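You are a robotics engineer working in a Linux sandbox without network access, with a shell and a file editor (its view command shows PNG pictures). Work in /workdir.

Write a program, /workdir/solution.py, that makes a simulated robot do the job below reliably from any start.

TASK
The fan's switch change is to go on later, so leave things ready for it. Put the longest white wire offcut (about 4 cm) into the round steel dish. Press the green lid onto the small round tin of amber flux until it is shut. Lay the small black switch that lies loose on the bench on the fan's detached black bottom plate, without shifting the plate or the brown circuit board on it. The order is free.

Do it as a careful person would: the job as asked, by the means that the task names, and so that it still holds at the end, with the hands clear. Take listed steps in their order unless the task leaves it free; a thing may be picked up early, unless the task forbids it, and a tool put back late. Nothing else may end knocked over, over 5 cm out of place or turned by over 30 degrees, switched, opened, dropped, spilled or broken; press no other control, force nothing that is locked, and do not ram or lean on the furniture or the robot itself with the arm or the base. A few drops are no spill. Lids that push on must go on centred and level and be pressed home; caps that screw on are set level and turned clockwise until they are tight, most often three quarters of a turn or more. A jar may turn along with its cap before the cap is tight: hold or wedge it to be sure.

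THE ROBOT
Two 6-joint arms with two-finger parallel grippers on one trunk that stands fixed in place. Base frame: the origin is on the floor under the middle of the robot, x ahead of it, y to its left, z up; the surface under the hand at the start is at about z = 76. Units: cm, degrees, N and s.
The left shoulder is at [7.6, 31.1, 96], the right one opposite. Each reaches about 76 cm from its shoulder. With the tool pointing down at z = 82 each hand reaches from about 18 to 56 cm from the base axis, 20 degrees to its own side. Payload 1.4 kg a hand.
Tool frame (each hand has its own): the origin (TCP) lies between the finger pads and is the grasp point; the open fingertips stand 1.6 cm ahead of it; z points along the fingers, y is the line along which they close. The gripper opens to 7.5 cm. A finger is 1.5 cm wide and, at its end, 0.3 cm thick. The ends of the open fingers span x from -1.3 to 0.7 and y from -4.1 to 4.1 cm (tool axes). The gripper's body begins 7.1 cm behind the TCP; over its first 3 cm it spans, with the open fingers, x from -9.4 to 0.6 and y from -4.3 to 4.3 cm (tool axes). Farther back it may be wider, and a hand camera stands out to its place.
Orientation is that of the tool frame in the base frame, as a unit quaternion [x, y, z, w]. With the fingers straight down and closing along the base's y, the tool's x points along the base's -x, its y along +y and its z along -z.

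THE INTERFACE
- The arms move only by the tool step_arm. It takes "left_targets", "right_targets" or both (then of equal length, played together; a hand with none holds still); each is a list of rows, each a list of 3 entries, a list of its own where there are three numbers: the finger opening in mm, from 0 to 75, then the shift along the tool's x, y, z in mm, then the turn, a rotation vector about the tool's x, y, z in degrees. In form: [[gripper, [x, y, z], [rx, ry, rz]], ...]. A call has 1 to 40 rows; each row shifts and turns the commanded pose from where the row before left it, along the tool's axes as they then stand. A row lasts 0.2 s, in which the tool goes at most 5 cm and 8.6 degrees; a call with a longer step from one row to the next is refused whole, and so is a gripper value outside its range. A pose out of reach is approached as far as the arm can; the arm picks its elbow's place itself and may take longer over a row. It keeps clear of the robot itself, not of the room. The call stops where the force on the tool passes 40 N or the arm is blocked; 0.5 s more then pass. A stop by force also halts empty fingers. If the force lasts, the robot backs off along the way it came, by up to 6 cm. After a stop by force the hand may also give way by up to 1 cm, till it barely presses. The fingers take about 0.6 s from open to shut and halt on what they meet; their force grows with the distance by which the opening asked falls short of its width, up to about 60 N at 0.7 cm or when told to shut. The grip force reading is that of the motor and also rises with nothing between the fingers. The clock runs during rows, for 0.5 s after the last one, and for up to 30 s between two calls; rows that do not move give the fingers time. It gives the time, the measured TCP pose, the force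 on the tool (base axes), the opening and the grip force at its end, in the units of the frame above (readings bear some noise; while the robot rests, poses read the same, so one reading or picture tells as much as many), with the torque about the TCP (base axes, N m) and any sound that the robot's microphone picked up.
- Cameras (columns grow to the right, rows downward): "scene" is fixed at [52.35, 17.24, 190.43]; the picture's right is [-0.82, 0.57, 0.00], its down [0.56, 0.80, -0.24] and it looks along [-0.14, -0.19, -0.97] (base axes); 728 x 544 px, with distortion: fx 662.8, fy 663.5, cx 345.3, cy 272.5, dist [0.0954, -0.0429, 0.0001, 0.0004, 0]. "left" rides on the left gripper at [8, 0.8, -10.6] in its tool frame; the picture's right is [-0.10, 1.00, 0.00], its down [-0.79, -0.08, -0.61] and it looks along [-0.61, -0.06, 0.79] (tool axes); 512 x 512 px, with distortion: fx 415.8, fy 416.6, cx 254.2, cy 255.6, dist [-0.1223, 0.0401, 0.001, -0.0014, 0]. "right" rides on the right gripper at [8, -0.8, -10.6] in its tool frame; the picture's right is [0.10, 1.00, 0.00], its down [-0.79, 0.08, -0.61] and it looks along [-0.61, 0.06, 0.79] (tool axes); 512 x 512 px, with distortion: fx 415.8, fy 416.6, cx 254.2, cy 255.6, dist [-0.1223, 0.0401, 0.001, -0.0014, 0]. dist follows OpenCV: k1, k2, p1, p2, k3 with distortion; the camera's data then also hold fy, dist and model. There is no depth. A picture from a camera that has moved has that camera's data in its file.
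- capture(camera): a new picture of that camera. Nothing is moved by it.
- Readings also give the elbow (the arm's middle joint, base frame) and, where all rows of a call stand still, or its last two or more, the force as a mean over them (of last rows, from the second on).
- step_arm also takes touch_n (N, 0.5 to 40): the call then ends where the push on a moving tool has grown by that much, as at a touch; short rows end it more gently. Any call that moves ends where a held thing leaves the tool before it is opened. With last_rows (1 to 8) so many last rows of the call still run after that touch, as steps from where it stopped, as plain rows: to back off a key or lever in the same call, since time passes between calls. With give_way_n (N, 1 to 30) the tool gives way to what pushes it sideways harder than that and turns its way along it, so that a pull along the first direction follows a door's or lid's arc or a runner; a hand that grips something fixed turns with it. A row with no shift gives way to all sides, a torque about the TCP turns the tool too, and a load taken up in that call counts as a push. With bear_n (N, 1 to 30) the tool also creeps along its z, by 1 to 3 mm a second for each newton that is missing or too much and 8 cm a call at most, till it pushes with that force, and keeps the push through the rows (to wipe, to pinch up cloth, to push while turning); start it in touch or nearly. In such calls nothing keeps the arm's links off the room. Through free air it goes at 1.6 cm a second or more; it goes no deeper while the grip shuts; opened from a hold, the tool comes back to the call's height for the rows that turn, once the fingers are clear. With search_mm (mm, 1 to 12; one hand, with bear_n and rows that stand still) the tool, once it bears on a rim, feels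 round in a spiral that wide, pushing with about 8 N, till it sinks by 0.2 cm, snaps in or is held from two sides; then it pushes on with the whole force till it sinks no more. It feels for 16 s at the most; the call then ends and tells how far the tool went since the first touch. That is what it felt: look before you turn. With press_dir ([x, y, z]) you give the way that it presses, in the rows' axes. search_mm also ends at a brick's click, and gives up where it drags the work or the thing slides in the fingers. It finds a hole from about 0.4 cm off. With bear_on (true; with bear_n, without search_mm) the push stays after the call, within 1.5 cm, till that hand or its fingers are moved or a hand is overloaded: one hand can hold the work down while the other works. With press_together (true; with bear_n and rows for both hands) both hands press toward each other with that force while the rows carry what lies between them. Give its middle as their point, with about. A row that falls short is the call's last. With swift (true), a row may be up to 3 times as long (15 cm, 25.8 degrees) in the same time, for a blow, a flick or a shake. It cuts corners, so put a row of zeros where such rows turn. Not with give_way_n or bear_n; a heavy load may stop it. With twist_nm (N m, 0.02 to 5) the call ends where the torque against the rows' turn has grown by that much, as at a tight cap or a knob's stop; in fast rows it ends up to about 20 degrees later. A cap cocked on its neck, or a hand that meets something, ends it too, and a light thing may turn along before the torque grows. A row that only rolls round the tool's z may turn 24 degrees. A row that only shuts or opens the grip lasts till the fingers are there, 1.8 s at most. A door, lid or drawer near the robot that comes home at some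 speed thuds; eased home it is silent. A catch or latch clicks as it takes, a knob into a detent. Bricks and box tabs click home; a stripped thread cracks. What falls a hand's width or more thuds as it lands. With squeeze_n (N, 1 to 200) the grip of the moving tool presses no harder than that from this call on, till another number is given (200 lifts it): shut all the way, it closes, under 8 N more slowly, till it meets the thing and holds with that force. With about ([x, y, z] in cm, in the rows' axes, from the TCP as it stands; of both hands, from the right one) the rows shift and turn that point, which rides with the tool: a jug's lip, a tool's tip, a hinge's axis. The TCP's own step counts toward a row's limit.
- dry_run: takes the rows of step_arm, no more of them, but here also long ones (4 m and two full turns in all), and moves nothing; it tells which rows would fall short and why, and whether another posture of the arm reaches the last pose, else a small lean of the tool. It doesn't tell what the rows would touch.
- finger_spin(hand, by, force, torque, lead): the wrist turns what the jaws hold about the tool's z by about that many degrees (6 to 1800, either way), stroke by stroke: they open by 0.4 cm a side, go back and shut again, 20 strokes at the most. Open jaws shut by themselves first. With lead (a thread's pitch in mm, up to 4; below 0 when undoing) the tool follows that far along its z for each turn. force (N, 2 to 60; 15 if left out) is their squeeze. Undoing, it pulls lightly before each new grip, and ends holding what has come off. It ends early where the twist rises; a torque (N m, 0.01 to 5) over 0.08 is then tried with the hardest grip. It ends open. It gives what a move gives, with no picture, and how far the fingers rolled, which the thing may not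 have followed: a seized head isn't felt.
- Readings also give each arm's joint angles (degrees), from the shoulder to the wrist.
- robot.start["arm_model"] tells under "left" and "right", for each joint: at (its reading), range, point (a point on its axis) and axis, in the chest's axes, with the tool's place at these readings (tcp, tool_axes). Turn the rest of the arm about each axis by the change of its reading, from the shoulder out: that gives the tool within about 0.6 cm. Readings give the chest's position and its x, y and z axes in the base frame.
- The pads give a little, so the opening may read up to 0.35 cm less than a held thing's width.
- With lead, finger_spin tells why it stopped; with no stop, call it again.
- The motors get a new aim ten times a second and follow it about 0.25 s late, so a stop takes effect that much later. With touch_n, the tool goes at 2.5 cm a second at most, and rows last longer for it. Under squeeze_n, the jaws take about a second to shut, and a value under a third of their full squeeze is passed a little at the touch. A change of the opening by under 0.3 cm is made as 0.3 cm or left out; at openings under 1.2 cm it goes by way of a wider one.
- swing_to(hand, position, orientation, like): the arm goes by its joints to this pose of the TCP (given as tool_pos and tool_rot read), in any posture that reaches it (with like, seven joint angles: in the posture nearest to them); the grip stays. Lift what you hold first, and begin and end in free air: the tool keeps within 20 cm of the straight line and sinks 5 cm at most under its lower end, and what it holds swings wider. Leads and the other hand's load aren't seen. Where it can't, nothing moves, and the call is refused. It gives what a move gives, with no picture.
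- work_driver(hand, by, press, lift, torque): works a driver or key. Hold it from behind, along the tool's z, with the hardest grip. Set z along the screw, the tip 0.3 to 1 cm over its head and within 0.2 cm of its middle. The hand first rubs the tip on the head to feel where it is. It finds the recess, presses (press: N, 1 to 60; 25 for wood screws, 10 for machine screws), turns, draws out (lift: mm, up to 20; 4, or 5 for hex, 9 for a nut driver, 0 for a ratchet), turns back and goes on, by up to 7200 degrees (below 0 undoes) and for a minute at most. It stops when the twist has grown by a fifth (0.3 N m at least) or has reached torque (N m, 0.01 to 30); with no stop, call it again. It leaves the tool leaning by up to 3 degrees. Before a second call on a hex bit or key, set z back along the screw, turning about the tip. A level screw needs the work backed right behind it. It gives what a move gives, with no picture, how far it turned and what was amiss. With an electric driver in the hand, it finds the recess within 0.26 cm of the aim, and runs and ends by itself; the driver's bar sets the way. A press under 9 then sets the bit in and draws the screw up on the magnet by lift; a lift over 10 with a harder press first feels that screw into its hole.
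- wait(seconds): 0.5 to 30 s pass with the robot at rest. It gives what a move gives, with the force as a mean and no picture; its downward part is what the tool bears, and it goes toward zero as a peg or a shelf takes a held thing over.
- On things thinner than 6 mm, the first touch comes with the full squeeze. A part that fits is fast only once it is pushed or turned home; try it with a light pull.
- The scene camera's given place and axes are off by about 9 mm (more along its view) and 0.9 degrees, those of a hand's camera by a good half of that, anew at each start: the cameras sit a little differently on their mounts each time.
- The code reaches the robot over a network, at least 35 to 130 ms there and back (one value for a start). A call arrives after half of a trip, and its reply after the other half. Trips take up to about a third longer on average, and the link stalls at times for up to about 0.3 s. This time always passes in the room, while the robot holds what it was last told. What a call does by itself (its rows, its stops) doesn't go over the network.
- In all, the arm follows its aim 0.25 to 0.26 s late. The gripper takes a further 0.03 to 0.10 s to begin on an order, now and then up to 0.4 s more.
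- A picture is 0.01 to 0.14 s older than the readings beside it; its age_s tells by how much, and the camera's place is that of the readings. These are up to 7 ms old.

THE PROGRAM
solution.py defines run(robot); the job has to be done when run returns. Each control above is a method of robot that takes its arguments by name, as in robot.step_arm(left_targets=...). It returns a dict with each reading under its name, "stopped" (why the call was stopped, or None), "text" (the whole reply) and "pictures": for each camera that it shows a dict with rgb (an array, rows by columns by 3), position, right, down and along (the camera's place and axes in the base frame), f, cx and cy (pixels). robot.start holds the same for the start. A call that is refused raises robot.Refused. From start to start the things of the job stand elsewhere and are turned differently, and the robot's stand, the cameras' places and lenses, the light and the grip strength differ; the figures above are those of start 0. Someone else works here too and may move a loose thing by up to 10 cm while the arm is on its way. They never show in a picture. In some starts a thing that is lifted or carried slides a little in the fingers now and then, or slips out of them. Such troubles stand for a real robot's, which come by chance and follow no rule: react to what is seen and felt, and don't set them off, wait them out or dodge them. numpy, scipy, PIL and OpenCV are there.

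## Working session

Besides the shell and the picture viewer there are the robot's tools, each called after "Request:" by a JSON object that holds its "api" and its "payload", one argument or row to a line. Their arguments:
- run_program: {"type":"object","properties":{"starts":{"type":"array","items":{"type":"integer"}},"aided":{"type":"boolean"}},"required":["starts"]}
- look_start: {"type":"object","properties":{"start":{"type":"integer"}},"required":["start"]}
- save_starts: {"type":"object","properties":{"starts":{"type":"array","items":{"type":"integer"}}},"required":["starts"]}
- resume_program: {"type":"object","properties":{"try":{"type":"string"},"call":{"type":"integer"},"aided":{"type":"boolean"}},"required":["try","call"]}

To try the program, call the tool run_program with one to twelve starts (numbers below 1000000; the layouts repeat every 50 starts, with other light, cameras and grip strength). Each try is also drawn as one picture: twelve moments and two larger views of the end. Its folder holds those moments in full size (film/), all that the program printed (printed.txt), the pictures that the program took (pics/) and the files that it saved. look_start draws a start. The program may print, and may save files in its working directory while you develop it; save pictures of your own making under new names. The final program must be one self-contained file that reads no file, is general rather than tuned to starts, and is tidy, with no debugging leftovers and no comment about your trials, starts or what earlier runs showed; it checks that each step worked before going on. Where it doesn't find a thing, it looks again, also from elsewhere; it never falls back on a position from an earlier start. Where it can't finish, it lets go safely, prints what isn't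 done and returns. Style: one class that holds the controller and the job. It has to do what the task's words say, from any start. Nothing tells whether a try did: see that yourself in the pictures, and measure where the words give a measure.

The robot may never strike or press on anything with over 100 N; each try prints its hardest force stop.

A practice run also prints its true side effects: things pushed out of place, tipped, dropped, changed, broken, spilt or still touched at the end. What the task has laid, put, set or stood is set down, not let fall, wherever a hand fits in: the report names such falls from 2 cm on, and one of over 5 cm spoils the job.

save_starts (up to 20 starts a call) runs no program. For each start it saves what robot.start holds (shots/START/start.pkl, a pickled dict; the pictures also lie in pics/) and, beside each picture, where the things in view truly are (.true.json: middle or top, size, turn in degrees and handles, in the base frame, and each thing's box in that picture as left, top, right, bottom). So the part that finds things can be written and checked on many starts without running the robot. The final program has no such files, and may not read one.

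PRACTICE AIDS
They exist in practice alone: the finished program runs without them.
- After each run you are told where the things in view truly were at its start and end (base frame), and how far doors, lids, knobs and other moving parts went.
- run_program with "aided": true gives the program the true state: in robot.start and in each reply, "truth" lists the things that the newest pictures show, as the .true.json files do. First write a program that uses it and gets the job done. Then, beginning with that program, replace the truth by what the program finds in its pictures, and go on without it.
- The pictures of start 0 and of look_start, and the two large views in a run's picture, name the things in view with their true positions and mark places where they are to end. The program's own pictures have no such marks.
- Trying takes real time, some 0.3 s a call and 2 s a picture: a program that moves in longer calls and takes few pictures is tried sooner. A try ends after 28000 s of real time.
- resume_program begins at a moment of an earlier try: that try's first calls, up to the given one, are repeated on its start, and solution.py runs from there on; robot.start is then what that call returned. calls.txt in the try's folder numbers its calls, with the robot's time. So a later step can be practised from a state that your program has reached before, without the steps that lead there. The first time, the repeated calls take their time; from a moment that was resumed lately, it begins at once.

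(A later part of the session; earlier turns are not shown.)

```bash
cd /workdir && sed -n 1,590p solution.py
```

```text
"""Leave the bench ready for the fan's switch change.

The longest white wire offcut goes into the steel dish, the loose switch onto the fan's bottom plate, and the
green lid is pressed onto the flux tin. The scene camera tells roughly where things are; a hand's own camera
and the touch of the bench bring the fingers onto them. Units are cm, degrees and N, in the base frame.
"""
from contextlib import suppress
from itertools import product
from types import SimpleNamespace

import cv2
import numpy as np
from scipy.spatial.transform import Rotation

BENCH_Z = 76.0
UP = np.array([0.0, 0.0, 1.0])
MIRROR = np.array([1.0, -1.0, 1.0])
SIDES = {"left": 1.0, "right": -1.0}
HALF_TURN, FULL_TURN = np.arange(0, 180, 5), np.arange(-180, 180, 5)

# The hand, in tool axes (y from a finger's inner face): the fingertips, the outline of a finger as the
# hand's camera sees it, and points that span the bulk of a finger and of the camera's underside.
TIP = np.array([0.0, 0.0, 1.6])
FINGER = np.array([[-3.6, 0.06, -2.1], [-0.66, -0.04, 1.45], [0.5, 0.0, 1.6],
                   [0.62, 0.21, 1.59], [0.72, 0.65, -1.25], [0.85, 1.7, -4.0]])
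FINGER_BULK = np.array([[x, y, z]
                        for z, back, thick in ((1.6, -0.7, 0.3), (0.2, -1.9, 0.5), (-1.3, -3.1, 0.7), (-2.7, -4.3, 1.2),
                                               (-4.0, -5.6, 1.7), (-5.0, -6.9, 2.2), (-6.0, -8.1, 2.6),
                                               (-7.1, -9.4, 2.8))
                        for x in (back, back / 2, 0.8) for y in (0.0, thick)])
CAMERA_BULK = np.array([[x, y, -8.8] for x in (5.5, 9.0) for y in (-2.3, 0.0, 2.3)])

# The lid's profile (radius, height over its lower edge), the tin's rim, the dish and the offcut.
LID_PROFILE = np.array([[2.88, 0.0], [2.88, 0.6], [2.72, 0.8]])
RIM_RADIUS, RIM_HEIGHT = 2.67, 1.8
DISH_RADIUS, DISH_HEIGHT, DISH_FLOOR = 7.4, 4.1, 1.5
WIRE_LENGTH, WIRE_RADIUS = 3.7, 0.22
WIRE_SHAPE = np.array(list(product((-1, 1), (-1, 1), (0,)))) * [WIRE_LENGTH / 2, WIRE_RADIUS, 0.0]

# The switch (x toward the button, from where it is gripped): body, bright cover, flange and button.
# It rests on its pins, a side or its cover (roll, dip of the button, how much such a match counts),
# with its axis SWITCH_MIDDLE over the ground.
SWITCH_PARTS = [np.array(list(product((-1.08, 0.3), (-0.49, 0.49), (-0.35, 0.44)))),
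                np.array(list(product((-0.88, 0.3), (-0.5, 0.5), (0.42,)))),
                np.array(list(product((0.33, 0.43), (-0.7, 0.7), (-0.4, 0.6)))),
                np.array([[x, 0.38 * np.cos(a), 0.38 * np.sin(a)]
                          for x in (1.0, 1.7) for a in np.arange(8) * np.pi / 4])]
SWITCH_DIP, SWITCH_MIDDLE = 16.0, 0.6
SWITCH_RESTS = ((0, SWITCH_DIP, 1.0), (90, -9.0, 0.92), (-90, -9.0, 0.92), (180, -6.0, 0.88))

# The bottom plate in its own axes (z over the bench): its outline where the fan and the board leave it
# free, lines along the board and across the raised housing, the housing's corner with the three vents
# in it, and the clear patch beside them.
PLATE_OUTLINE = np.array([[x, y, 1.2] for x, y in (
    (9.8, -3.0), (9.9, 0.0), (9.65, 4.0), (9.05, 8.1), (4.5, 9.55), (0.0, 10.15),
    (-4.5, 9.6), (-9.1, 8.15), (-9.85, 4.0), (-10.15, 0.0), (-9.7, -4.0), (-8.7, -7.0))])
BOARD_LINE = np.array([[2.0, -4.2, 4.2], [-4.0, -9.0, 4.2]])
HOUSING_LINE = np.array([[-3.5, -3.0, 3.7], [-3.5, 6.0, 3.7]])
HOUSING_CORNER = np.array([[-3.0, 7.6, 4.0], [-7.4, 7.6, 4.0], [-7.4, 2.5, 4.0]])
VENTS = [np.array([[x, y + side, 4.0] for x, side in ((-6.4, -0.16), (-6.4, 0.16), (-7.15, 0.16),
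                                                      (-7.15, -0.16), (-6.4, -0.16))])
         for y in (6.1, 5.41, 4.72)]
CLEAR_PATCH = np.array([-3.5, 4.6, 4.0])

# Where to look for small things, large things and fallen things (middle, half sizes), and what the hands keep
# clear of: the robot's front, and the torch and the sockets (how far to the plate's right they begin, how high).
NEAR_AREA = (np.array([39.0, 0.0]), np.array([20.0, 40.0]))
FAR_AREA = (np.array([50.0, 0.0]), np.array([22.0, 36.0]))
WHOLE_AREA = (np.array([45.0, 0.0]), np.array([26.0, 35.0]))
ROBOT_FRONT, ROBOT_TOP = 16.5, 88.0
CLUTTER = ((20.5, 5.0), (33.0, 11.5))

BENCH_MIDDLE = np.array([34.0, 0.0, BENCH_Z])
PARK = np.array([25.0, 48.0, 98.4])
TRAVEL_Z = BENCH_Z + 13.0
SQUEEZE = 15.0
PRESS_FORCE, PRESS_DEPTH = 33.0, 3.0
MOST_EFFORT, MOST_SINK = 15.0, 2.6
TRIES = 8


# Geometry

def unit(v):
    v = np.asarray(v, float)
    return v / np.linalg.norm(v, axis=-1, keepdims=True)


def turn(rotvec):
    return Rotation.from_rotvec(rotvec).as_matrix()


def turn_between(start, end):
    """Rotation vector (base axes) that takes one orientation to another."""
    return Rotation.from_matrix(end @ np.swapaxes(start, -1, -2)).as_rotvec()


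def tool_axes(yaw, pitch=0.0, lean=0.0):
    """Fingers down with the camera behind them, pitched toward the heading `yaw` and leaning to its left."""
    angles = np.stack(np.broadcast_arrays(yaw, np.negative(pitch), lean), axis=-1)
    return Rotation.from_euler("ZYX", angles, degrees=True).as_matrix() * [-1.0, 1.0, -1.0]


def wrap(degrees):
    return (degrees + 180.0) % 360.0 - 180.0


def heading(v):
    return float(np.degrees(np.arctan2(v[1], v[0])))


def along(degrees):
    return np.array([np.cos(np.radians(degrees)), np.sin(np.radians(degrees)), 0.0])


def polyline(corners, spacing):
    """Points spread over a polyline, and the line's direction at each."""
    points, tangents = [], []
    corners = np.asarray(corners, float)
    for a, b in zip(corners[:-1], corners[1:]):
        n = max(1, int(round(np.linalg.norm(b - a) / spacing)))
        points.append(a + np.outer((np.arange(n) + 0.5) / n, b - a))
        tangents.append(np.tile(unit(b - a), (n, 1)))
    return np.vstack(points), np.vstack(tangents)


# Pictures, and outlines in them

def make_view(picture):
    """A picture with its lens and pose. `hidden` marks pixels that show the robot."""
    axes = np.column_stack([picture["right"], picture["down"], picture["along"]])
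    rgb = np.asarray(picture["rgb"], np.float32)
    lens = np.array([[picture["f"], 0, picture["cx"]], [0, picture.get("fy", picture["f"]), picture["cy"]], [0, 0, 1]])
    return SimpleNamespace(rgb=rgb, grey=rgb.mean(axis=2), lens=lens,
                           dist=np.array(picture.get("dist", [0] * 5), float),
                           place=np.array(picture["position"], float),
                           axes=Rotation.from_matrix(axes).as_matrix(),
                           hidden=np.zeros(rgb.shape[:2], np.float32))


def project(view, points):
    q = (np.asarray(points, float) - view.place) @ view.axes
    depth = np.maximum(q[..., 2], 1e-3)
    x, y = np.clip(q[..., 0] / depth, -2, 2), np.clip(q[..., 1] / depth, -2, 2)
    k1, k2, p1, p2, k3 = view.dist
    r2 = np.minimum(x * x + y * y, 1.2)
    gain = 1 + r2 * (k1 + r2 * (k2 + r2 * k3))
    u = x * gain + 2 * p1 * x * y + p2 * (r2 + 2 * x * x)
    v = y * gain + 2 * p2 * x * y + p1 * (r2 + 2 * y * y)
    return np.stack([u, v], axis=-1) * np.diag(view.lens)[:2] + view.lens[:2, 2]


def sample(image, pixels, outside=None):
    pixels = np.asarray(pixels, np.float32)
    grid = pixels if pixels.ndim == 3 else pixels.reshape(1, -1, 2)
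    border = cv2.BORDER_REPLICATE if outside is None else cv2.BORDER_CONSTANT
    values = cv2.remap(image, grid, None, cv2.INTER_LINEAR, borderMode=border, borderValue=outside or 0)
    return values.reshape(pixels.shape[:-1] + image.shape[2:])


def in_sight(view, pixels):
    return sample(view.hidden, pixels, outside=1.0) < 0.01


def edge_pixels(view, points, tangents):
    """Pixels of an outline, and its normals in the picture (to the right of its course)."""
    pixels = project(view, points)
    course = unit(project(view, points + 0.01 * tangents) - pixels + 1e-12)
    return pixels, np.stack([-course[..., 1], course[..., 0]], axis=-1)


def edge_strength(image, pixels, normals, gap=1.5):
    return sample(image, pixels + gap * normals) - sample(image, pixels - gap * normals)


def fit_outline(view, image, outline, guess, leeway, reaches, least, ridge=False):
    """Fit a model's outline to the steps (or bright lines) of an image.

    `outline(x)` gives pixels and normals that point to the brighter side; `leeway` is how far
    each parameter may stray from `guess`. Gives the parameters, and for each outline point
    whether it is in sight and whether an edge of at least `least` was found on it.
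    """
    guess = np.asarray(guess, float)
    x = guess.copy()
    for reach in reaches:
        pixels, normals = outline(x)
        steps = np.arange(-reach, reach + 0.01, 0.5)
        probes = pixels[:, None] + steps[None, :, None] * normals[:, None]
        side = normals[:, None]
        if ridge:
            response = sample(image, probes) - 0.5 * (sample(image, probes + 2.5 * side)
                                                      + sample(image, probes - 2.5 * side))
        else:
            response = edge_strength(image, probes, side, 1.0)
        best = np.argmax(response * (1 - 0.4 * (steps / reach) ** 2), axis=1).clip(1, len(steps) - 2)
        before, peak, after = (response[np.arange(len(best)), best + k] for k in (-1, 0, 1))
        shift = steps[best] + np.clip(0.25 * (after - before) / np.maximum(2 * peak - before - after, 1e-6), -0.5, 0.5)
        found = pixels + shift[:, None] * normals
        seen = in_sight(view, found)
        used = seen & (peak > least)
        if used.sum() < 8:
            return x, seen, np.zeros_like(seen)
        scale = max(0.6, reach / 5)
        for _ in range(4):
            def misfit(p):
                return ((outline(p)[0] - found) * normals).sum(axis=1)
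            error = misfit(x)
            slopes = np.column_stack([(misfit(x + 1e-3 * d) - error) * 1e3 for d in np.diag(leeway)])
            weighted = slopes.T * (used / (scale ** 2 + error ** 2))
            step = np.linalg.solve(weighted @ slopes + np.eye(len(x)), weighted @ error + (x - guess) / leeway)
            x = x - leeway * step
    return x, seen, used & (np.abs(misfit(x)) < 1.2)


# The hand cameras, the lid and the rim of the tin

def moved_view(view, shift, rotvec=(0.0, 0.0, 0.0)):
    return SimpleNamespace(**{**vars(view), "place": view.place + shift, "axes": turn(rotvec) @ view.axes})


def log_grey(view, blur=0.8):
    return cv2.GaussianBlur(np.log(view.grey + 10), (0, 0), blur)


def fit_camera_mount(view, opening):
    """Correct a hand camera's pose (given in tool axes) by the fingers that it sees."""
    points, tangents = polyline(FINGER + [0, opening / 2, 0], 0.2)
    points, tangents = np.vstack([points, points * MIRROR]), np.vstack([-tangents, tangents * MIRROR])
    image = log_grey(view)
    span = np.arange(-1.8, 1.81, 0.2)
    shifts = np.stack(np.meshgrid(span, span, span), axis=-1).reshape(-1, 3)
    pixels, normals = edge_pixels(view, points[None, ::2] - shifts[:, None], tangents[None, ::2])
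    shift = shifts[np.clip(edge_strength(image, pixels, normals, 4), -0.3, 0.3).mean(axis=1).argmax()]
    x, _, on_edge = fit_outline(view, image, lambda p: edge_pixels(moved_view(view, p[:3], p[3:]), points, tangents),
                                np.r_[shift, 0, 0, 0], np.repeat([0.5, 0.006], 3), (8, 4, 2), 0.04)
    return moved_view(view, x[:3], x[3:]), on_edge.mean()


def hide(view, outline, border):
    pixels = outline.round().astype(np.int32)
    cv2.fillPoly(view.hidden, [pixels], 1.0)
    cv2.polylines(view.hidden, [pixels], True, 1.0, border)


def hide_gripper(view, position, axes, opening):
    outline = np.vstack([FINGER[0] + [-2.5, 0, -3], FINGER, FINGER[-1] + [0.1, 1.1, -1.5]]) + [0, opening / 2, 0]
    body = np.array([[0.7, -9, -5.5], [0.7, 0, -5.5], [0.7, 9, -5.5], [0.7, 9, -7.5], [0.7, -9, -7.5], [0.7, -9, -5.5]])
    for shape in (outline, outline * MIRROR, body):
        hide(view, project(view, position + polyline(shape, 0.1)[0] @ axes.T), 5)
    view.hidden[int(0.85 * len(view.hidden)):] = 1.0


def circle(x, radius, height=0.0, count=96):
    """A circle round x[:3], tilted by x[3:5], and its direction (clockwise from above)."""
    angles = np.linspace(0, 2 * np.pi, count, endpoint=False)
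    radial = np.column_stack([np.cos(angles), np.sin(angles), np.zeros(count)])
    axes = turn([x[3], x[4], 0.0])
    return x[:3] + (radius * radial + height * UP) @ axes.T, np.cross(radial, UP) @ axes.T


def normal_of(x):
    return turn([x[3], x[4], 0.0]) @ UP


def greenness(rgb):
    return (rgb[..., 1] - 0.5 * (rgb[..., 0] + rgb[..., 2])) / (rgb.sum(axis=-1) + 40)


def lid_outline(view, x):
    """The lid's silhouette: at each bearing, the outermost of its profile's circles."""
    rings = [edge_pixels(view, *circle(x, radius, height)) for radius, height in LID_PROFILE]
    pixels, inward = np.array([ring[0] for ring in rings]), rings[1][1]
    outermost = (pixels * inward).sum(axis=2).argmin(axis=0)
    return pixels[outermost, np.arange(len(inward))], inward


def fit_lid(view, guess, leeway=(1.0, 1.0, 1.0, 0.08, 0.08)):
    """The lid's pose (middle of its lower edge, two tilts), and the share of its outline found."""
    image = greenness(cv2.GaussianBlur(view.rgb, (0, 0), 0.8))
    x, _, on_edge = fit_outline(view, image, lambda p: lid_outline(view, p), guess, np.array(leeway),
                                (16, 10, 5, 3, 2), 0.012)
    return x, on_edge.mean()


def fit_rim(view, guess, leeway, reaches):
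    """The pose of the tin's bright rim, and the share of it found."""
    image = np.log(cv2.GaussianBlur(view.rgb[..., 1] + 2 * view.rgb[..., 2], (0, 0), 0.8) + 60)
    x, _, on_edge = fit_outline(view, image, lambda p: edge_pixels(view, *circle(p, RIM_RADIUS)), guess,
                                np.array(leeway), reaches, 0.06, ridge=True)
    return x, on_edge.mean()


# Finding things in a picture laid flat

def plan_view(view, centre, half, cell, height):
    """The picture laid flat on the level `height` over the bench; rows run along x, columns along y."""
    xs, ys = (c + np.arange(-h, h + cell / 2, cell) for c, h in zip(centre[:2], np.broadcast_to(half, 2)))
    grid = np.stack(np.meshgrid(xs, ys, [BENCH_Z + height], indexing="ij"), axis=-1)[:, :, 0]
    pixels = project(view, grid)
    return SimpleNamespace(rgb=sample(view.rgb, pixels), seen=in_sight(view, pixels), grid=grid, cell=cell)


def stencil(plan, reach):
    span = np.arange(-round(reach / plan.cell), round(reach / plan.cell) + 1) * plan.cell
    return np.meshgrid(span, span, indexing="ij")


def mean_over(plan, image, shape, least=0.4):
    """The mean of the seen part of an image under a shape, at every place; NaN where too little is seen."""
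    kernel, seen = (shape / shape.sum()).astype(np.float32), plan.seen.astype(np.float32)
    share = cv2.filter2D(seen, -1, kernel, borderType=cv2.BORDER_CONSTANT)
    total = cv2.filter2D(image.astype(np.float32) * seen, -1, kernel, borderType=cv2.BORDER_CONSTANT)
    return np.where(share > least, total / np.maximum(share, least), np.nan)
< truncated lines 314-316 >
...):
    """The mean over a disc, and the highest mean among eight sectors of a ring round it."""
    u, v = stencil(plan, ring[1])
    distance, sector = np.hypot(u, v), np.floor(np.arctan2(v, u) / (np.pi / 4)) % 8
    around = [mean_over(plan, image, (distance > ring[0]) & (distance < ring[1]) & (sector == k)) for k in range(8)]
    return mean_over(plan, image, distance < radius), np.fmax.reduce(around)


def edge_field(plan, faint, blur=0.8, sharp=False):
    """Each cell's edge direction as a doubled angle, so that it doesn't matter which side is brighter.

    With `sharp`, soft shadows and reflections are left out.
    """
    image = cv2.GaussianBlur(np.log(plan.rgb + 10), (0, 0), blur)
    if sharp:
        image -= cv2.GaussianBlur(image, (0, 0), 4 * blur)
    gx, gy = cv2.Sobel(image, cv2.CV_32F, 0, 1) / 8, cv2.Sobel(image, cv2.CV_32F, 1, 0) / 8
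    weight = plan.seen / ((gx * gx + gy * gy).mean(axis=2) + faint ** 2)
    return [(part.mean(axis=2) * weight).astype(np.float32) for part in (gx * gx - gy * gy, 2 * gx * gy)]


def outline_score(plan, field, points, normals):
    """At every place: how well the edges follow an outline laid there (1 at best)."""
    cells = np.round(points[:, :2] / plan.cell).astype(int)
    pad, doubled = np.abs(cells).max(), 2 * np.arctan2(normals[:, 1], normals[:, 0])
    score = 0.0
    for part, weights in zip(field, (np.cos(doubled), np.sin(doubled))):
        kernel = np.zeros((2 * pad + 1, 2 * pad + 1), np.float32)
        np.add.at(kernel, tuple((cells + pad).T), weights / len(points))
        score = score + cv2.filter2D(part, -1, kernel, borderType=cv2.BORDER_CONSTANT)
    return score


def peaks(plan, score, least, apart=3.0, count=5):
    """The best places of a score map, best first."""
    score, found = np.nan_to_num(score, nan=-9.0), []
    while len(found) < count and score.max() > least:
        place = plan.grid[np.unravel_index(score.argmax(), score.shape)]
        found.append(sighting(place, score=score.max()))
        score[np.linalg.norm(plan.grid - place, axis=-1) < apart] = -9.0
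    return found


def sighting(position, yaw=0.0, score=0.0, foot=BENCH_Z, tilt=(0.0, 0.0)):
    """Where a thing stands (z is that of its foot), its heading, how well it was seen and how it seems tilted.

    It is `certain` to be there where the scene camera saw it arrive, and `tracked` once a hand camera has seen it.
    """
    return SimpleNamespace(position=np.array([position[0], position[1], foot]), yaw=float(yaw), score=float(score),
                           tilt=np.array([tilt[0], tilt[1], 0.0]), certain=False, tracked=False)


def find_lid(view, centre, half):
    plan = plan_view(view, centre, half, 0.2, 0.6)
    red, green, blue = np.log(plan.rgb + 15).transpose(2, 0, 1)
    hue = np.minimum(green - red, 3 * (green - blue)).clip(-0.1, 0.35)
    inside, around = disc_and_surround(plan, hue, 2.7, (3.3, 4.3))
    return peaks(plan, inside - around, 0.08)


def find_tin(view, centre, half):
    """Round, amber things of the tin's size; glare can wash the amber out."""
    plan = plan_view(view, centre, np.add(half, 3.0), 0.2, RIM_HEIGHT)
    red, green, blue = np.log(plan.rgb + 15).transpose(2, 0, 1)
    amber = np.minimum(red - blue, 2 * (green - blue)).clip(0.0, 0.6)
    inside, around = disc_and_surround(plan, amber, 2.4, (2.9, 3.9))
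    warm = disc_and_surround(plan, red - green, 2.4, (2.9, 3.9))[0] > 0.0
    rim = circle(np.zeros(5), RIM_RADIUS)[0]
    return peaks(plan, warm * (outline_score(plan, edge_field(plan, 0.08), rim, rim) + 0.5 * (inside - around)), 0.4)


def find_wire(view, centre, half):
    """Straight pale bars of the offcut's length and thickness; its thin tail is left out.

    A bar has to end at both ends or be evenly thick, unlike a wedge of pale ground. It looks longer to a camera
    that is lower than it reads.
    """
    plan = plan_view(view, centre, half, 0.08, WIRE_RADIUS)
    image = cv2.GaussianBlur(np.log(plan.rgb[..., 1:].mean(axis=2) + 15), (0, 0), 0.8)
    image = cv2.morphologyEx(image, cv2.MORPH_OPEN, np.ones((3, 3), np.uint8))
    ridge = cv2.morphologyEx(image, cv2.MORPH_TOPHAT, cv2.getStructuringElement(cv2.MORPH_ELLIPSE, (13, 13)))
    crest = cv2.dilate(ridge, np.ones((15, 15), np.uint8))
    bars = (ridge > 0.48 * crest) & (ridge > 0.08) & plan.seen
    _, labels, stats, _ = cv2.connectedComponentsWithStats(bars.astype(np.uint8))
    found, longest = [], WIRE_LENGTH * (1.15 + MOST_SINK / (view.place[2] - BENCH_Z))
    for label in np.flatnonzero(np.abs(stats[:, cv2.CC_STAT_AREA] * plan.cell ** 2 - 1.8) < 1.1):
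        bar = labels == label
        points = plan.grid[bar][:, :2]
        middle, (spread, directions) = points.mean(axis=0), np.linalg.eigh(np.cov(points.T))
        width, length = np.sqrt(12 * spread)
        if WIRE_LENGTH - 0.7 < length < longest and 0.25 < width < 0.7:
            beyond = np.outer(length / 2 + np.arange(0.0, 1.3, plan.cell), directions[:, 1])
            cells = (middle + np.array([beyond, -beyond]) - plan.grid[0, 0, :2]) / plan.cell
            ends = np.median(image[bar]) - sample(image, cells[..., ::-1]).min(axis=1)
            quarters = np.histogram((points - middle) @ directions[:, 1], np.linspace(-0.4, 0.4, 5) * length)[0]
            evenness = (quarters.min() / quarters.max() - 0.76) / 0.13
            score = ridge[bar].mean() * np.clip(max(ends.min() / 0.1, evenness), 0.2, 1.0)
            found.append(sighting(middle, heading(directions[:, 1]), score))
    return sorted(found, key=lambda seen: -seen.score)


def find_switch(view, centre, half):
    """Small things that stand out from the bare bench all round them; they count for less on patchy ground."""
    plan = plan_view(view, centre, np.add(half, 3.0), 0.15, 0.6)
    grey = cv2.GaussianBlur(plan.rgb.mean(axis=2), (0, 0), 0.7)
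    usual = np.median(grey[plan.seen]) if plan.seen.any() else 0
    ground = cv2.medianBlur(np.where(plan.seen, grey, usual).astype(np.uint8), 27)
    contrast = np.abs(np.log((grey + 10) / (ground + 10.0)))
    inside, around = disc_and_surround(plan, (contrast - 0.15).clip(0, 0.5), 1.4, (2.0, 3.0))
    within = (np.abs(plan.grid[..., :2] - centre[:2]) <= half).all(axis=-1)
    patchy = cv2.morphologyEx(np.log(ground + 10.0), cv2.MORPH_GRADIENT, np.ones((27, 27), np.uint8))
    score = (inside.clip(0, 0.12) + 0.1 * inside - 4 * around) * (1 - 0.5 * (patchy - 0.3).clip(0, 1))
    return peaks(plan, np.where(within, score, 0), 0.01, count=8)


def find_changes(view, earlier, centre, half):
    """Small patches in which two pictures of a fixed camera differ."""
    plan, before = (plan_view(picture, centre, half, 0.2, 1.0) for picture in (view, earlier))
    change = cv2.GaussianBlur(np.log((plan.rgb + 25) / (before.rgb + 25)), (0, 0), 0.8)
    change = np.abs(change - cv2.GaussianBlur(change, (0, 0), 8)).max(axis=2)
    disc = np.hypot(*stencil(plan, 1.6)) < 1.6
    return peaks(plan, mean_over(plan, (change - 0.06).clip(0, 0.2), disc), 0.008, apart=4.0, count=8)


def placed(points, x):
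    """Points of a model that stands at x[:3] and heads x[3] degrees."""
    return x[:3] + np.asarray(points, float) @ turn(np.radians(x[3]) * UP).T


def shape_outline(view, parts, place, yaw):
    """The edges of convex parts as this camera sees them on the level of `place`, and their normals."""
    lines = []
    for part in parts:
        corners = placed(part, np.r_[place, yaw])
        flat = view.place + (corners - view.place) * ((place[2] - view.place[2]) / (corners[:, 2:] - view.place[2]))
        hull = cv2.convexHull((flat - place)[:, :2].astype(np.float32))[:, 0]
        lines.append(polyline(np.vstack([hull, hull[:1]]), 0.08))
    points, tangents = (np.vstack(part) for part in zip(*lines))
    return points, tangents[:, ::-1] * [1, -1]


def match_shape(view, parts, middle, half, yaws):
    """Place and heading of a small thing whose middle lies within `half` of this one, seen from close by."""
    plan = plan_view(view, middle, half + 2.0, 0.045, middle[2] - BENCH_Z)
    field = edge_field(plan, 0.02, 1.0, sharp=True)
    within = np.linalg.norm(plan.grid - middle, axis=-1) < half
    found = [sighting(middle)]
    for yaw in yaws:
        score = within * outline_score(plan, field, *shape_outline(view, parts, middle, yaw))
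        found += [sighting(seen.position, yaw, seen.score) for seen in peaks(plan, score, 0.0, count=1)]
    return max(found, key=lambda seen: seen.score)


def match_wire(view, foot, half, yaws=HALF_TURN):
    return match_shape(view, [WIRE_SHAPE], foot + WIRE_RADIUS * UP, half, yaws)


def match_switch(view, foot, half, yaws=FULL_TURN):
    """The best match among the ways in which the switch can rest."""
    found = []
    for roll, dip, weight in SWITCH_RESTS:
        axes = Rotation.from_euler("xy", [roll, dip], degrees=True)
        body, cover, flange, button = (axes.apply(part) for part in SWITCH_PARTS)
        tops = [part[np.argsort(-part[:, 2])[:4]] for part in (body if roll else cover, flange)]
        found.append(match_shape(view, [body, button] + tops, foot + SWITCH_MIDDLE * UP, half, yaws))
        found[-1].score *= weight
    return max(found, key=lambda seen: seen.score)


def find_dish(view, centre, half):
    """Round rims of the dish's size."""
    plan = plan_view(view, centre, np.add(half, DISH_RADIUS), 0.2, DISH_HEIGHT)
    rim = circle(np.zeros(5), DISH_RADIUS)[0]
    return peaks(plan, outline_score(plan, edge_field(plan, 0.04), rim, rim), 0.3, apart=8.0)


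def find_plate(view, centre, half):
    """The black plate by its outline; the brown board on it tells which way round it lies."""
    plan = plan_view(view, centre, np.add(half, 11.0), 0.3, PLATE_OUTLINE[0, 2])
    field, (points, tangents) = edge_field(plan, 0.12), polyline(PLATE_OUTLINE, 0.3)
    found = []
    for yaw in range(-180, 180, 3):
        pose = np.array([0, 0, 0, yaw])
        score = outline_score(plan, field, placed(points, pose), placed(np.cross(tangents, UP), pose))
        for seen in peaks(plan, score, 0.35, count=1):
            marks = [sample(view.rgb, project(view, placed(polyline(line, 0.2)[0], np.r_[seen.position, yaw])))
                     for line in (BOARD_LINE, HOUSING_LINE)]
            brown, black = (np.median(np.log((rgb[:, 0] + 10) / (rgb[:, 1] + 10))) for rgb in marks)
            found.append(sighting(seen.position, yaw, seen.score + np.clip(brown - black, -0.15, 0.15)))
    return sorted(found, key=lambda seen: -seen.score)[:1]


def match_housing(view, plate, half):
    """The plate's pose from close by, by its housing's corner and vents; their size tells how far off they are."""
    middle = np.array([-6.0, 5.4, CLEAR_PATCH[2]])
    lines = [polyline(HOUSING_CORNER, 0.15)] + [polyline(vent, 0.07) for vent in VENTS]
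    points, tangents = (np.vstack(part) for part in zip(*lines))
    found = [sighting(plate.position, plate.yaw)]
    for rise in np.arange(-1.5, 2.1, 0.25):
        plan = plan_view(view, placed(middle, np.r_[plate.position, plate.yaw]), half + 3.0, 0.07, middle[2] + rise)
        field = edge_field(plan, 0.05, 0.8)
        for yaw in plate.yaw + np.arange(-12, 13, 3):
            pose = np.array([0, 0, 0, yaw])
            score = outline_score(plan, field, placed(points - middle, pose), placed(np.cross(tangents, UP), pose))
            for seen in peaks(plan, score, 0.0, count=1):
                found.append(sighting(seen.position - placed(middle, pose), yaw, seen.score, BENCH_Z + rise))
    return max(found, key=lambda seen: seen.score)


# Spotting things from close by, within `half` of where they were last seen

def spot_wire(view, near, half):
    if near.tracked or near.certain:
        best = match_wire(view, near.position, half, near.yaw + (np.arange(-9, 10, 3) if near.tracked else HALF_TURN))
        return best if best.score > 0.55 else None
    return next((seen for seen in find_wire(view, near.position, half + WIRE_LENGTH / 2) if seen.score > 0.3), None)


def spot_switch(view, near, half):
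    if near.tracked:
        best = match_switch(view, near.position, half, near.yaw + np.arange(-15, 16, 5))
        return best if best.score > 0.28 else None
    places = [] if near.certain else [seen.position for seen in find_switch(view, near.position, half)[:3]]
    best = max([match_switch(view, place, 2.0) for place in places]
               + [match_switch(view, near.position, half if near.certain else 2.0)], key=lambda seen: seen.score)
    return best if best.score > 0.38 else None


def spot_lid(view, near, half):
    places = [near.position] + [seen.position for seen in find_lid(view, near.position, half + 3.0)[:2]]
    x, found = max((fit_lid(view, np.r_[place, 0, 0]) for place in places), key=lambda fit: fit[1])
    return sighting(x, 0.0, found, x[2], x[3:]) if found > 0.6 else None


def spot_tin(view, near, half):
    """The rim is fitted from several places, as the tin's foot and shadow may have drawn the rough find aside."""
    places = [near.position] + [seen.position for seen in find_tin(view, near.position, half)[:2]]
    places += [place + 0.7 * along(yaw) for place in places for yaw in range(0, 360, 60)]
    fits = [fit_rim(view, np.r_[place + RIM_HEIGHT * UP, near.tilt[:2]], (1.0, 1.0, 0.6, 0.01, 0.01), (12, 8, 4, 2))
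            for place in places]
    x, found = max(fits, key=lambda fit: fit[1])
    return sighting(x, 0.0, found, x[2] - RIM_HEIGHT, x[3:]) if found > 0.3 else None


def spot_dish(view, near, half):
    return next((seen for seen in find_dish(view, near.position, half) if seen.score > 0.36), None)


def spot_plate(view, near, half):
    seen = match_housing(view, near, half)
    return seen if seen.score > 0.45 else None


def kind(find, spot, area, radius, height, norm=2, care=1.0, hollow=0.0, opening=3.0, width=0.0, doubt=MOST_SINK):
    """How a thing is found from afar and spotted from close by, the room that it takes, and how it is held.

    Its outline lies at `radius` by that `norm` (4 for a rounded square); `care` is how much brushing it counts;
    `doubt` is how far off its height may be after a close look.
    """
    return SimpleNamespace(**locals())


KINDS = {"plate": kind(find_plate, spot_plate, FAR_AREA, 10.2, 5.0, norm=4, care=2.5),
         "dish": kind(find_dish, spot_dish, FAR_AREA, 7.5, DISH_HEIGHT, hollow=5.5),
         "lid": kind(find_lid, spot_lid, NEAR_AREA, 2.9, 0.8, opening=7.5, width=5.8, doubt=1.5),
         "tin": kind(find_tin, spot_tin, NEAR_AREA, 2.7, RIM_HEIGHT, opening=6.0),
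         "wire": kind(find_wire, spot_wire, NEAR_AREA, 2.0, 0.4, opening=2.0, width=0.4),
         "switch": kind(find_switch, spot_switch, NEAR_AREA, 1.8, 1.5, opening=3.2, width=1.2)}


# What an arm can reach

def arm_pose(model, joints):
    """Fingertip positions, tool axes and Jacobians (chest's axes) for rows of joint angles in degrees."""
    rotation, shift = np.tile(np.eye(3), (len(joints), 1, 1)), np.zeros((len(joints), 3))
```

```bash
cd /workdir && sed -n 586,1000p solution.py
```

```text
# What an arm can reach

def arm_pose(model, joints):
    """Fingertip positions, tool axes and Jacobians (chest's axes) for rows of joint angles in degrees."""
    rotation, shift = np.tile(np.eye(3), (len(joints), 1, 1)), np.zeros((len(joints), 3))
    hinges = []
    for axis, point, angle in zip(model["axis"], model["point"], np.radians(joints - model["at"]).T):
        axis, point = rotation @ axis, rotation @ point + shift
        hinge = turn(axis * angle[:, None])
        rotation, shift = hinge @ rotation, point + np.einsum("nij,nj->ni", hinge, shift - point)
        hinges.append((axis, point))
    axes = rotation @ np.transpose(model["tool_axes"])
    tips = rotation @ model["tcp"] + shift + axes @ TIP
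    columns = [np.hstack([np.cross(axis, tips - point), 20 * axis]) for axis, point in hinges]
    return tips, axes, np.stack(columns, axis=-1)


def arm_strain(model, tip, axes):
    """How near its limits the arm is with the fingertips at `tip` (chest's axes), for rows of tool axes.

    0 is at ease; out of reach is infinite.
    """
    shoulder, wrist = np.array(model["point"])[[0, 4]]
    joints = np.tile(np.array(model["at"], float), (len(axes), 1))
    joints[:, 0] += model["axis"][0][2] * wrap(heading(tip - shoulder) - heading(wrist - shoulder))
    joints[:, -1] = 0.0
    low, high = np.transpose(model["range"])
    for _ in range(25):
        tips, now, jacobian = arm_pose(model, joints)
        error = np.hstack([tip - tips, 20 * turn_between(now, axes)])[..., None]
        across = np.swapaxes(jacobian, 1, 2)
        step = np.degrees(np.linalg.solve(across @ jacobian + np.eye(7), across @ error)[..., 0])
        joints = np.clip(joints + step / np.maximum(np.abs(step).max(axis=1, keepdims=True) / 25, 1), low, high)
    room = np.minimum(joints - low, high - joints)
    room[:, 3] = (room[:, 3] - 12) / 2
    room = room[:, high > low].min(axis=1)
    return np.where((np.abs(error).max(axis=(1, 2)) < 0.1) & (room > 2), (np.maximum(20 - room, 0) / 10) ** 2, np.inf)


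def hand_points(tip, axes, opening):
    """Points that span the hand's bulk, for rows of tool axes."""
    finger = FINGER_BULK + [0, opening / 2, 0]
    return tip + (np.vstack([finger, finger * MIRROR, CAMERA_BULK]) - TIP) @ np.swapaxes(axes, -1, -2)


def combinations(*angles):
    return [grid.ravel() for grid in np.meshgrid(*angles)]


def yaw_of(axes):
    return heading(axes[:, 1]) - 90.0


def pitch_of(axes):
    return float(np.degrees(np.arcsin(-axes[2, 0])))


def slant(axes):
    """The way back along the fingers that rises by one."""
    return axes[:, 2] / axes[2, 2]


def gap(a, b):
    """The level distance between places."""
    return np.linalg.norm((a - b)[..., :2], axis=-1)


class Setback(Exception):
    """A step didn't go as it should; the job looks again and has another try."""


class OutOfReach(Setback):
    """This hand has no safe way to the place."""


class Job:
    """Drives the two arms, and does the job with them. Poses are those of the fingertips."""

    def __init__(self, robot):
        self.robot = robot
        self.reading = dict(robot.start)
        self.chest = np.array(robot.start["chest position"])
        self.models = robot.start["arm_model"]
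        self.sinks = {hand: 0.0 for hand in SIDES}
        self.aim = {hand: self.pose(hand) for hand in SIDES}
        self.opening = {hand: self.width(hand) for hand in SIDES}
        self.mounts = {hand: self.calibrate(hand, robot.start["pictures"][hand]) for hand in SIDES}
        self.parked = set()
        self.things = {}
        self.last_survey = None
        self.plate_places = []
        self.strays = {}
        self.offsets = {}
        self.misses = {name: [] for name in KINDS}
        self.fetched_from = {name: [] for name in KINDS}
        self.shortfalls = {hand: [] for hand in SIDES}
        self.load = None
        self.done = set()
        self.open_tin = None
        self.covered = False
        self.snapped = False

    # The job

    def run(self):
        steps = {"wire": (self.stow_wire, "the white wire offcut is not in the dish"),
                 "switch": (self.lay_switch, "the switch is not on the bottom plate"),
                 "lid": (self.shut_tin, "the flux tin is not shut")}
        faults = {}
        for name in list(steps) * TRIES:
            if name not in self.done:
                step, fault = steps[name]
                try:
                    self.tidy_up()
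                    self.survey()
                    step()
                    self.done.add(name)
                except (Setback, self.robot.Refused) as setback:
                    faults[name] = f"{fault} ({setback})"
        self.tidy_up()
        self.survey()
        undone = [fault for name, fault in faults.items() if name not in self.done]
        if self.plate_places and gap(self.plate_places[0], self.plate_places[-1]) > 0.7:
            undone.append("the bottom plate hasn't stayed in its place")
        print("Not done: " + "; ".join(undone) if undone else "Done.")

    def stow_wire(self):
        hand = self.carrier("dish")
        if self.lies_on("wire", "dish"):
            return
        self.fetch(hand, "wire", self.wire_grips)
        axes = self.drop_axes(hand, "dish")
        self.bring(hand, "dish", axes, -3.0, 6.5)
        self.sight("dish", self.look(hand), 5.0)
        self.set_down(hand, self.goal("dish") - along(yaw_of(axes)), axes)
        self.confirm(hand, "wire", "dish")

    def lay_switch(self):
        hand = self.carrier("plate")
        if self.lies_on("switch", "plate"):
            return
        self.fetch(hand, "switch", self.switch_grips)
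        axes = self.drop_axes(hand, "plate", pitch_of(self.load.home[1]))
        self.bring(hand, "plate", axes, -3.0, 7.4)
        self.sight("plate", self.look(hand), 5.0)
        self.set_down(hand, self.goal("plate"), axes)
        self.confirm(hand, "switch", "plate")

    def shut_tin(self):
        if self.snapped:
            return
        self.need("lid")
        lid = self.things["lid"].position
        self.covered = self.open_tin is not None and gap(lid, self.open_tin) < 4.5
        if self.covered:
            self.things["tin"] = sighting(self.open_tin)
            self.relay(self.nearer_hand(lid), "lid", self.lid_grips)
            raise Setback("the lid sat askew on the tin")
        self.need("tin")
        self.open_tin = self.things["tin"].position
        hand = min(SIDES, key=lambda side: gap(self.shoulder(side), self.open_tin) / 4
                   + min(self.seating_grips(side, self.things["lid"])[1].min(), MOST_EFFORT))
        self.fetch(hand, "lid", self.seating_grips, self.lid_grips)
        self.seat_lid(hand)
        for _ in range(2):
            self.press_lid(hand)
            if self.snapped:
                return
        raise Setback("the lid didn't snap home")

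    def confirm(self, hand, name, holder):
        """See from close by that a thing lies in the dish, or on the plate."""
        axes = self.aim[hand][1]
        for back, height in ((2.0, 4.5), (0.5, 7.0), (3.5, 6.0)):
            self.go(hand, self.goal(holder) + height * UP - back * along(yaw_of(axes)), axes)
            view = self.look(hand)
            seen = KINDS[holder].spot(view, self.things[holder], 5.0)
            if seen:
                self.things[holder] = seen
                match, half = (match_wire, 4.2) if name == "wire" else (match_switch, 1.8)
                if match(view, self.goal(holder), half).score > 0.34:
                    return
        raise Setback(f"the {name} wasn't seen where it belongs")

    def lies_on(self, name, holder):
        """Whether the scene camera has seen a thing arrive in the dish, or on the plate."""
        return name in self.strays and self.clearance(holder, self.strays[name]) < -0.6

    def tidy_up(self):
        """Put back whatever is held, and take both hands clear of the bench."""
        for attempt in range(4):
            try:
                if self.load and self.holding():
                    hand, (place, axes) = self.load.hand, self.load.home
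                    if attempt:
                        place = self.clear_spot()
                        axes = tool_axes(self.bearing(hand, place), 8.0)
                    self.set_down(hand, place, axes)
                self.load = None
                for hand in SIDES:
                    self.park(hand)
                return
            except (Setback, self.robot.Refused):
                continue

    # Finding things

    def survey(self):
        """Find things in the scene camera, the large ones first, so that their parts aren't taken for small ones."""
        view = make_view(self.robot.capture(camera="scene")["pictures"]["scene"])
        self.things = {}
        for name, body in KINDS.items():
            if name == "lid" or name not in self.done:
                found = [seen for seen in body.find(view, *body.area)
                         if all(self.clearance(other, seen.position) > 0.0 for other in self.things)]
                if found:
                    self.things[name] = max(found, key=lambda seen: self.promise(name, seen))
        if "plate" in self.things:
            self.plate_places.append(self.things["plate"].position)
        if self.last_survey:
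            self.follow_strays(view, *self.last_survey)
        self.last_survey = view, {name: thing.position for name, thing in self.things.items()}

    def follow_strays(self, view, earlier, places):
        """A small thing that has left its place lies where else the picture has changed, on whatever ground.

        The circuit board is left out, as its lamps change by themselves.
        """
        changes = [seen.position for seen in find_changes(view, earlier, *WHOLE_AREA)]
        explained = [places[name] for name in ("lid", "tin", "wire", "switch") if name in places]
        if "plate" in self.things:
            explained += list(placed(BOARD_LINE, np.r_[self.things["plate"].position, self.things["plate"].yaw]))
        fresh = [change for change in changes if all(gap(change, place) > 4.0 for place in explained)]
        for name in {"wire", "switch"} - self.done:
            if fresh and name in places and any(gap(change, places[name]) < 3.0 for change in changes):
                self.strays[name] = fresh[0]
            if name in self.strays and self.looks_in_vain(name, self.strays[name]) >= 2:
                del self.strays[name]
            if name in self.strays:
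                self.things[name] = sighting(self.strays[name])
                self.things[name].certain = True

    def promise(self, name, seen):
        """A find counts for less where a hand has looked in vain, and toward the borders of the search."""
        middle, half = KINDS[name].area
        outlying = np.linalg.norm(np.maximum(np.abs(seen.position[:2] - middle) - 0.75 * half, 0))
        return seen.score * 0.4 ** self.looks_in_vain(name, seen.position) * np.exp(-outlying / 6)

    def looks_in_vain(self, name, place):
        return sum(gap(missed, place) < 4.0 for missed in self.misses[name])

    def need(self, name):
        if name not in self.things or len(self.misses[name]) >= 3:
            self.search(name)

    def search(self, name):
        """Look for a thing with the hand cameras, all over the bench."""
        self.misses[name] = []
        self.things.pop(name, None)
        for hand, side in SIDES.items():
            for x, y in ((30, 24), (30, 8), (46, 8), (46, 24)):
                near = sighting((x, side * y))
                axes = tool_axes(self.bearing(hand, near.position), 10.0)
                self.travel(hand, np.array([x + 3.0, side * y, TRAVEL_Z]), axes)
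                seen = KINDS[name].spot(self.look(hand), near, 12.0)
                if seen:
                    self.things[name] = seen
                    self.park(hand)
                    return
            self.park(hand)
        raise Setback(f"the {name} wasn't found")

    def sight(self, name, view, half):
        """Spot a thing in a hand's view, within `half` of its last place."""
        near = self.things[name]
        seen = KINDS[name].spot(view, near, half)
        if seen is None or gap(seen.position, near.position) > half:
            if not near.tracked:
                self.misses[name].append(near.position)
            raise Setback(f"the {name} isn't where it was")
        seen.tracked = True
        self.things[name] = seen
        return seen

    def visit(self, hand, name):
        """Look at a thing from above, and shift all that the scene camera found into line with this hand.

        A second look is wider and from farther off. A stray may lie among clutter, so the first look for it is
        narrowed by the shift that the last visit needed.
        """
        place, stray = self.things[name].position, self.things[name].certain
        roll, pitch = combinations((0, -30, 30), (0, 10, 20, 30))
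        axes = tool_axes(self.bearing(hand, place) + roll, pitch)
        first = not self.looks_in_vain(name, place)
        back, half, shift = 1.0 if first else 4.0, 7.0 if first or stray else 9.5, np.zeros(3)
        if first and stray and hand in self.offsets:
            half, shift = 3.0, self.offsets[hand]
        try:
            axes = self.choose(hand, name, place + 9.0 * UP, axes, pitch / 20 + np.abs(roll) / 30)
            self.travel(hand, place + (8.0 + back) * slant(axes) - back * along(yaw_of(axes)), axes)
        except Setback:
            self.misses[name].append(place)
            raise
        seen = self.sight(name, moved_view(self.look(hand), -shift), half)
        self.offsets[hand] = shift + (seen.position - place) * [1, 1, 0]
        for thing in self.things.values():
            thing.position = thing.position + (shift if thing is seen else self.offsets[hand])

    def goal(self, name):
        """The point of a thing on which the job lays another."""
        thing = self.things[name]
        if name == "plate":
            return placed(CLEAR_PATCH, np.r_[thing.position, thing.yaw])
        return thing.position + (DISH_FLOOR if name == "dish" else RIM_HEIGHT) * UP

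    # Choosing hands and grips

    def shoulder(self, hand):
        return self.chest + self.models[hand]["point"][0]

    def bearing(self, hand, place):
        return heading(place - self.shoulder(hand))

    def nearer_hand(self, place):
        return min(SIDES, key=lambda hand: gap(self.shoulder(hand), place))

    def carrier(self, holder):
        self.need(holder)
        return self.nearer_hand(self.goal(holder))

    def clearance(self, name, points):
        """The level distance of points from a thing's outline; below 0 within it."""
        thing, body = self.things[name], KINDS[name]
        local = (points - thing.position) @ turn(np.radians(thing.yaw) * UP)
        return np.linalg.norm(local[..., :2], ord=body.norm, axis=-1) - body.radius

    def overlap(self, points, targets):
        """How far any of these points (rows of them) come into the robot, other things or a hollow target's wall.

        At the tin the hand needs more room over the robot, as it presses by aiming deeper.
        """
        x, y, z = np.moveaxis(points, -1, 0)
        depths = [np.zeros_like(z), np.minimum(ROBOT_FRONT - x, ROBOT_TOP + PRESS_DEPTH * (targets == ("tin",)) - z)]
        if "plate" in self.things:
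            depths += [np.minimum(self.things["plate"].position[1] - offset - y, BENCH_Z + height - z)
                       for offset, height in CLUTTER]
        for name in self.things:
            body, inside = KINDS[name], -self.clearance(name, points)
            if name in targets:
                inside = np.minimum(inside, body.radius - inside - body.hollow if body.hollow else -np.inf)
            depths.append(body.care * np.minimum(inside + 1.2, BENCH_Z + body.height + 0.8 - z))
        return np.max(depths, axis=(0, -1))

    def strain(self, hand, tip, axes):
        return arm_strain(self.models[hand], tip - self.chest, axes)

    def effort(self, hand, name, tip, axes, opening=None, spare=0.0):
        """For rows of tool axes: how hard it is to come down to a thing with the fingertips at `tip`.

        The arm has to have some reach to `spare`. Poses like those of which it has fallen short count as harder.
        """
        above = tip + 5.0 * UP + spare * along(self.bearing(hand, tip))
        strain = np.maximum(self.strain(hand, tip, axes), self.strain(hand, above, axes))
        for missed_tip, missed_axes in self.shortfalls[hand]:
            apart = np.degrees(np.linalg.norm(turn_between(missed_axes, axes), axis=-1))
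            strain += 5.0 * np.exp(-(apart / 15.0) ** 2 - (np.linalg.norm(missed_tip - tip) / 10.0) ** 2)
        targets = ("lid", "tin") if name == "lid" and self.covered else (name,)
        return strain + 6.0 * self.overlap(hand_points(tip, axes, opening or KINDS[name].opening), targets)

    def choose(self, hand, name, tip, axes, cost, opening=None):
        cost = cost + self.effort(hand, name, tip, axes, opening)
        if cost.min() > MOST_EFFORT:
            raise OutOfReach(f"the {hand} hand has no safe way to the {name}")
        return axes[cost.argmin()]

    def wire_grips(self, hand, wire):
        """Fingers across the wire; it turns into line as they shut."""
        flip, skew, pitch, lean = combinations((0, 180), (0, -12, 12, -25, 25), (-15, -8, 0, 8, 15, 22, 30), (0, -8, 8))
        cost = (skew / 15) ** 2 + ((pitch - 5) / 20) ** 2 + (lean / 6) ** 2
        return tool_axes(wire.yaw + flip + skew, pitch, lean), cost

    def switch_grips(self, hand, switch):
        """Fingers on the switch's flange, pitched so that it won't come down on the plate button first."""
        flip, skew, pitch, lean = combinations((0, 180), (0, -10, 10), (-15, -8, 0, 8, 15, 22, 30), (0, -8, 8))
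        pitch_change = pitch_of(self.drop_axes(self.carrier("plate"), "plate")) - pitch
        dip = SWITCH_DIP + np.where(flip, pitch_change, -pitch_change)
        cost = (np.maximum(dip - 20, 0) / 6) ** 2 + (np.minimum(dip, 0) / 12) ** 2
        cost += (skew / 8) ** 2 + ((pitch - 12) / 20) ** 2 + (lean / 6) ** 2
        return tool_axes(switch.yaw + flip + skew, pitch, lean), cost

    def lid_grips(self, hand, lid):
        roll, pitch = combinations(np.arange(-105, 106, 15), np.arange(0, 31, 5))
        return tool_axes(self.bearing(hand, lid.position) + roll, pitch), (roll / 70) ** 2 + (pitch / 17) ** 2

    def seating_grips(self, hand, lid):
        """Grips on the lid that the arm can repeat over the tin, so that the lid arrives there level."""
        axes, cost = self.lid_grips(hand, lid)
        rim = self.goal("tin")
        at_tin = self.effort(hand, "tin", rim, self.swing(hand, lid.position, rim) @ axes, spare=3.0)
        return axes, cost + at_tin + self.effort(hand, "lid", lid.position, axes) / 2

    def swing(self, hand, start, end):
        """The turn of the whole arm about its shoulder from one place to another."""
        return turn(np.radians(self.bearing(hand, end) - self.bearing(hand, start)) * UP)

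    def drop_axes(self, hand, holder, least_pitch=0.0):
        """How to hold the hand over the dish or the plate, whose place is known only roughly as yet.

        The switch is pitched no less than when it was picked, so that its button doesn't dig in.
        """
        place = self.goal(holder)
        bearing = self.bearing(hand, place)
        roll, pitch = combinations((0, -20, 20), np.arange(0, 41, 4))
        axes = tool_axes(bearing + roll, pitch)
        cost = (roll / 20) ** 2 + ((pitch - 10) / 25) ** 2 + (np.maximum(least_pitch - pitch, 0) / 3) ** 2
```

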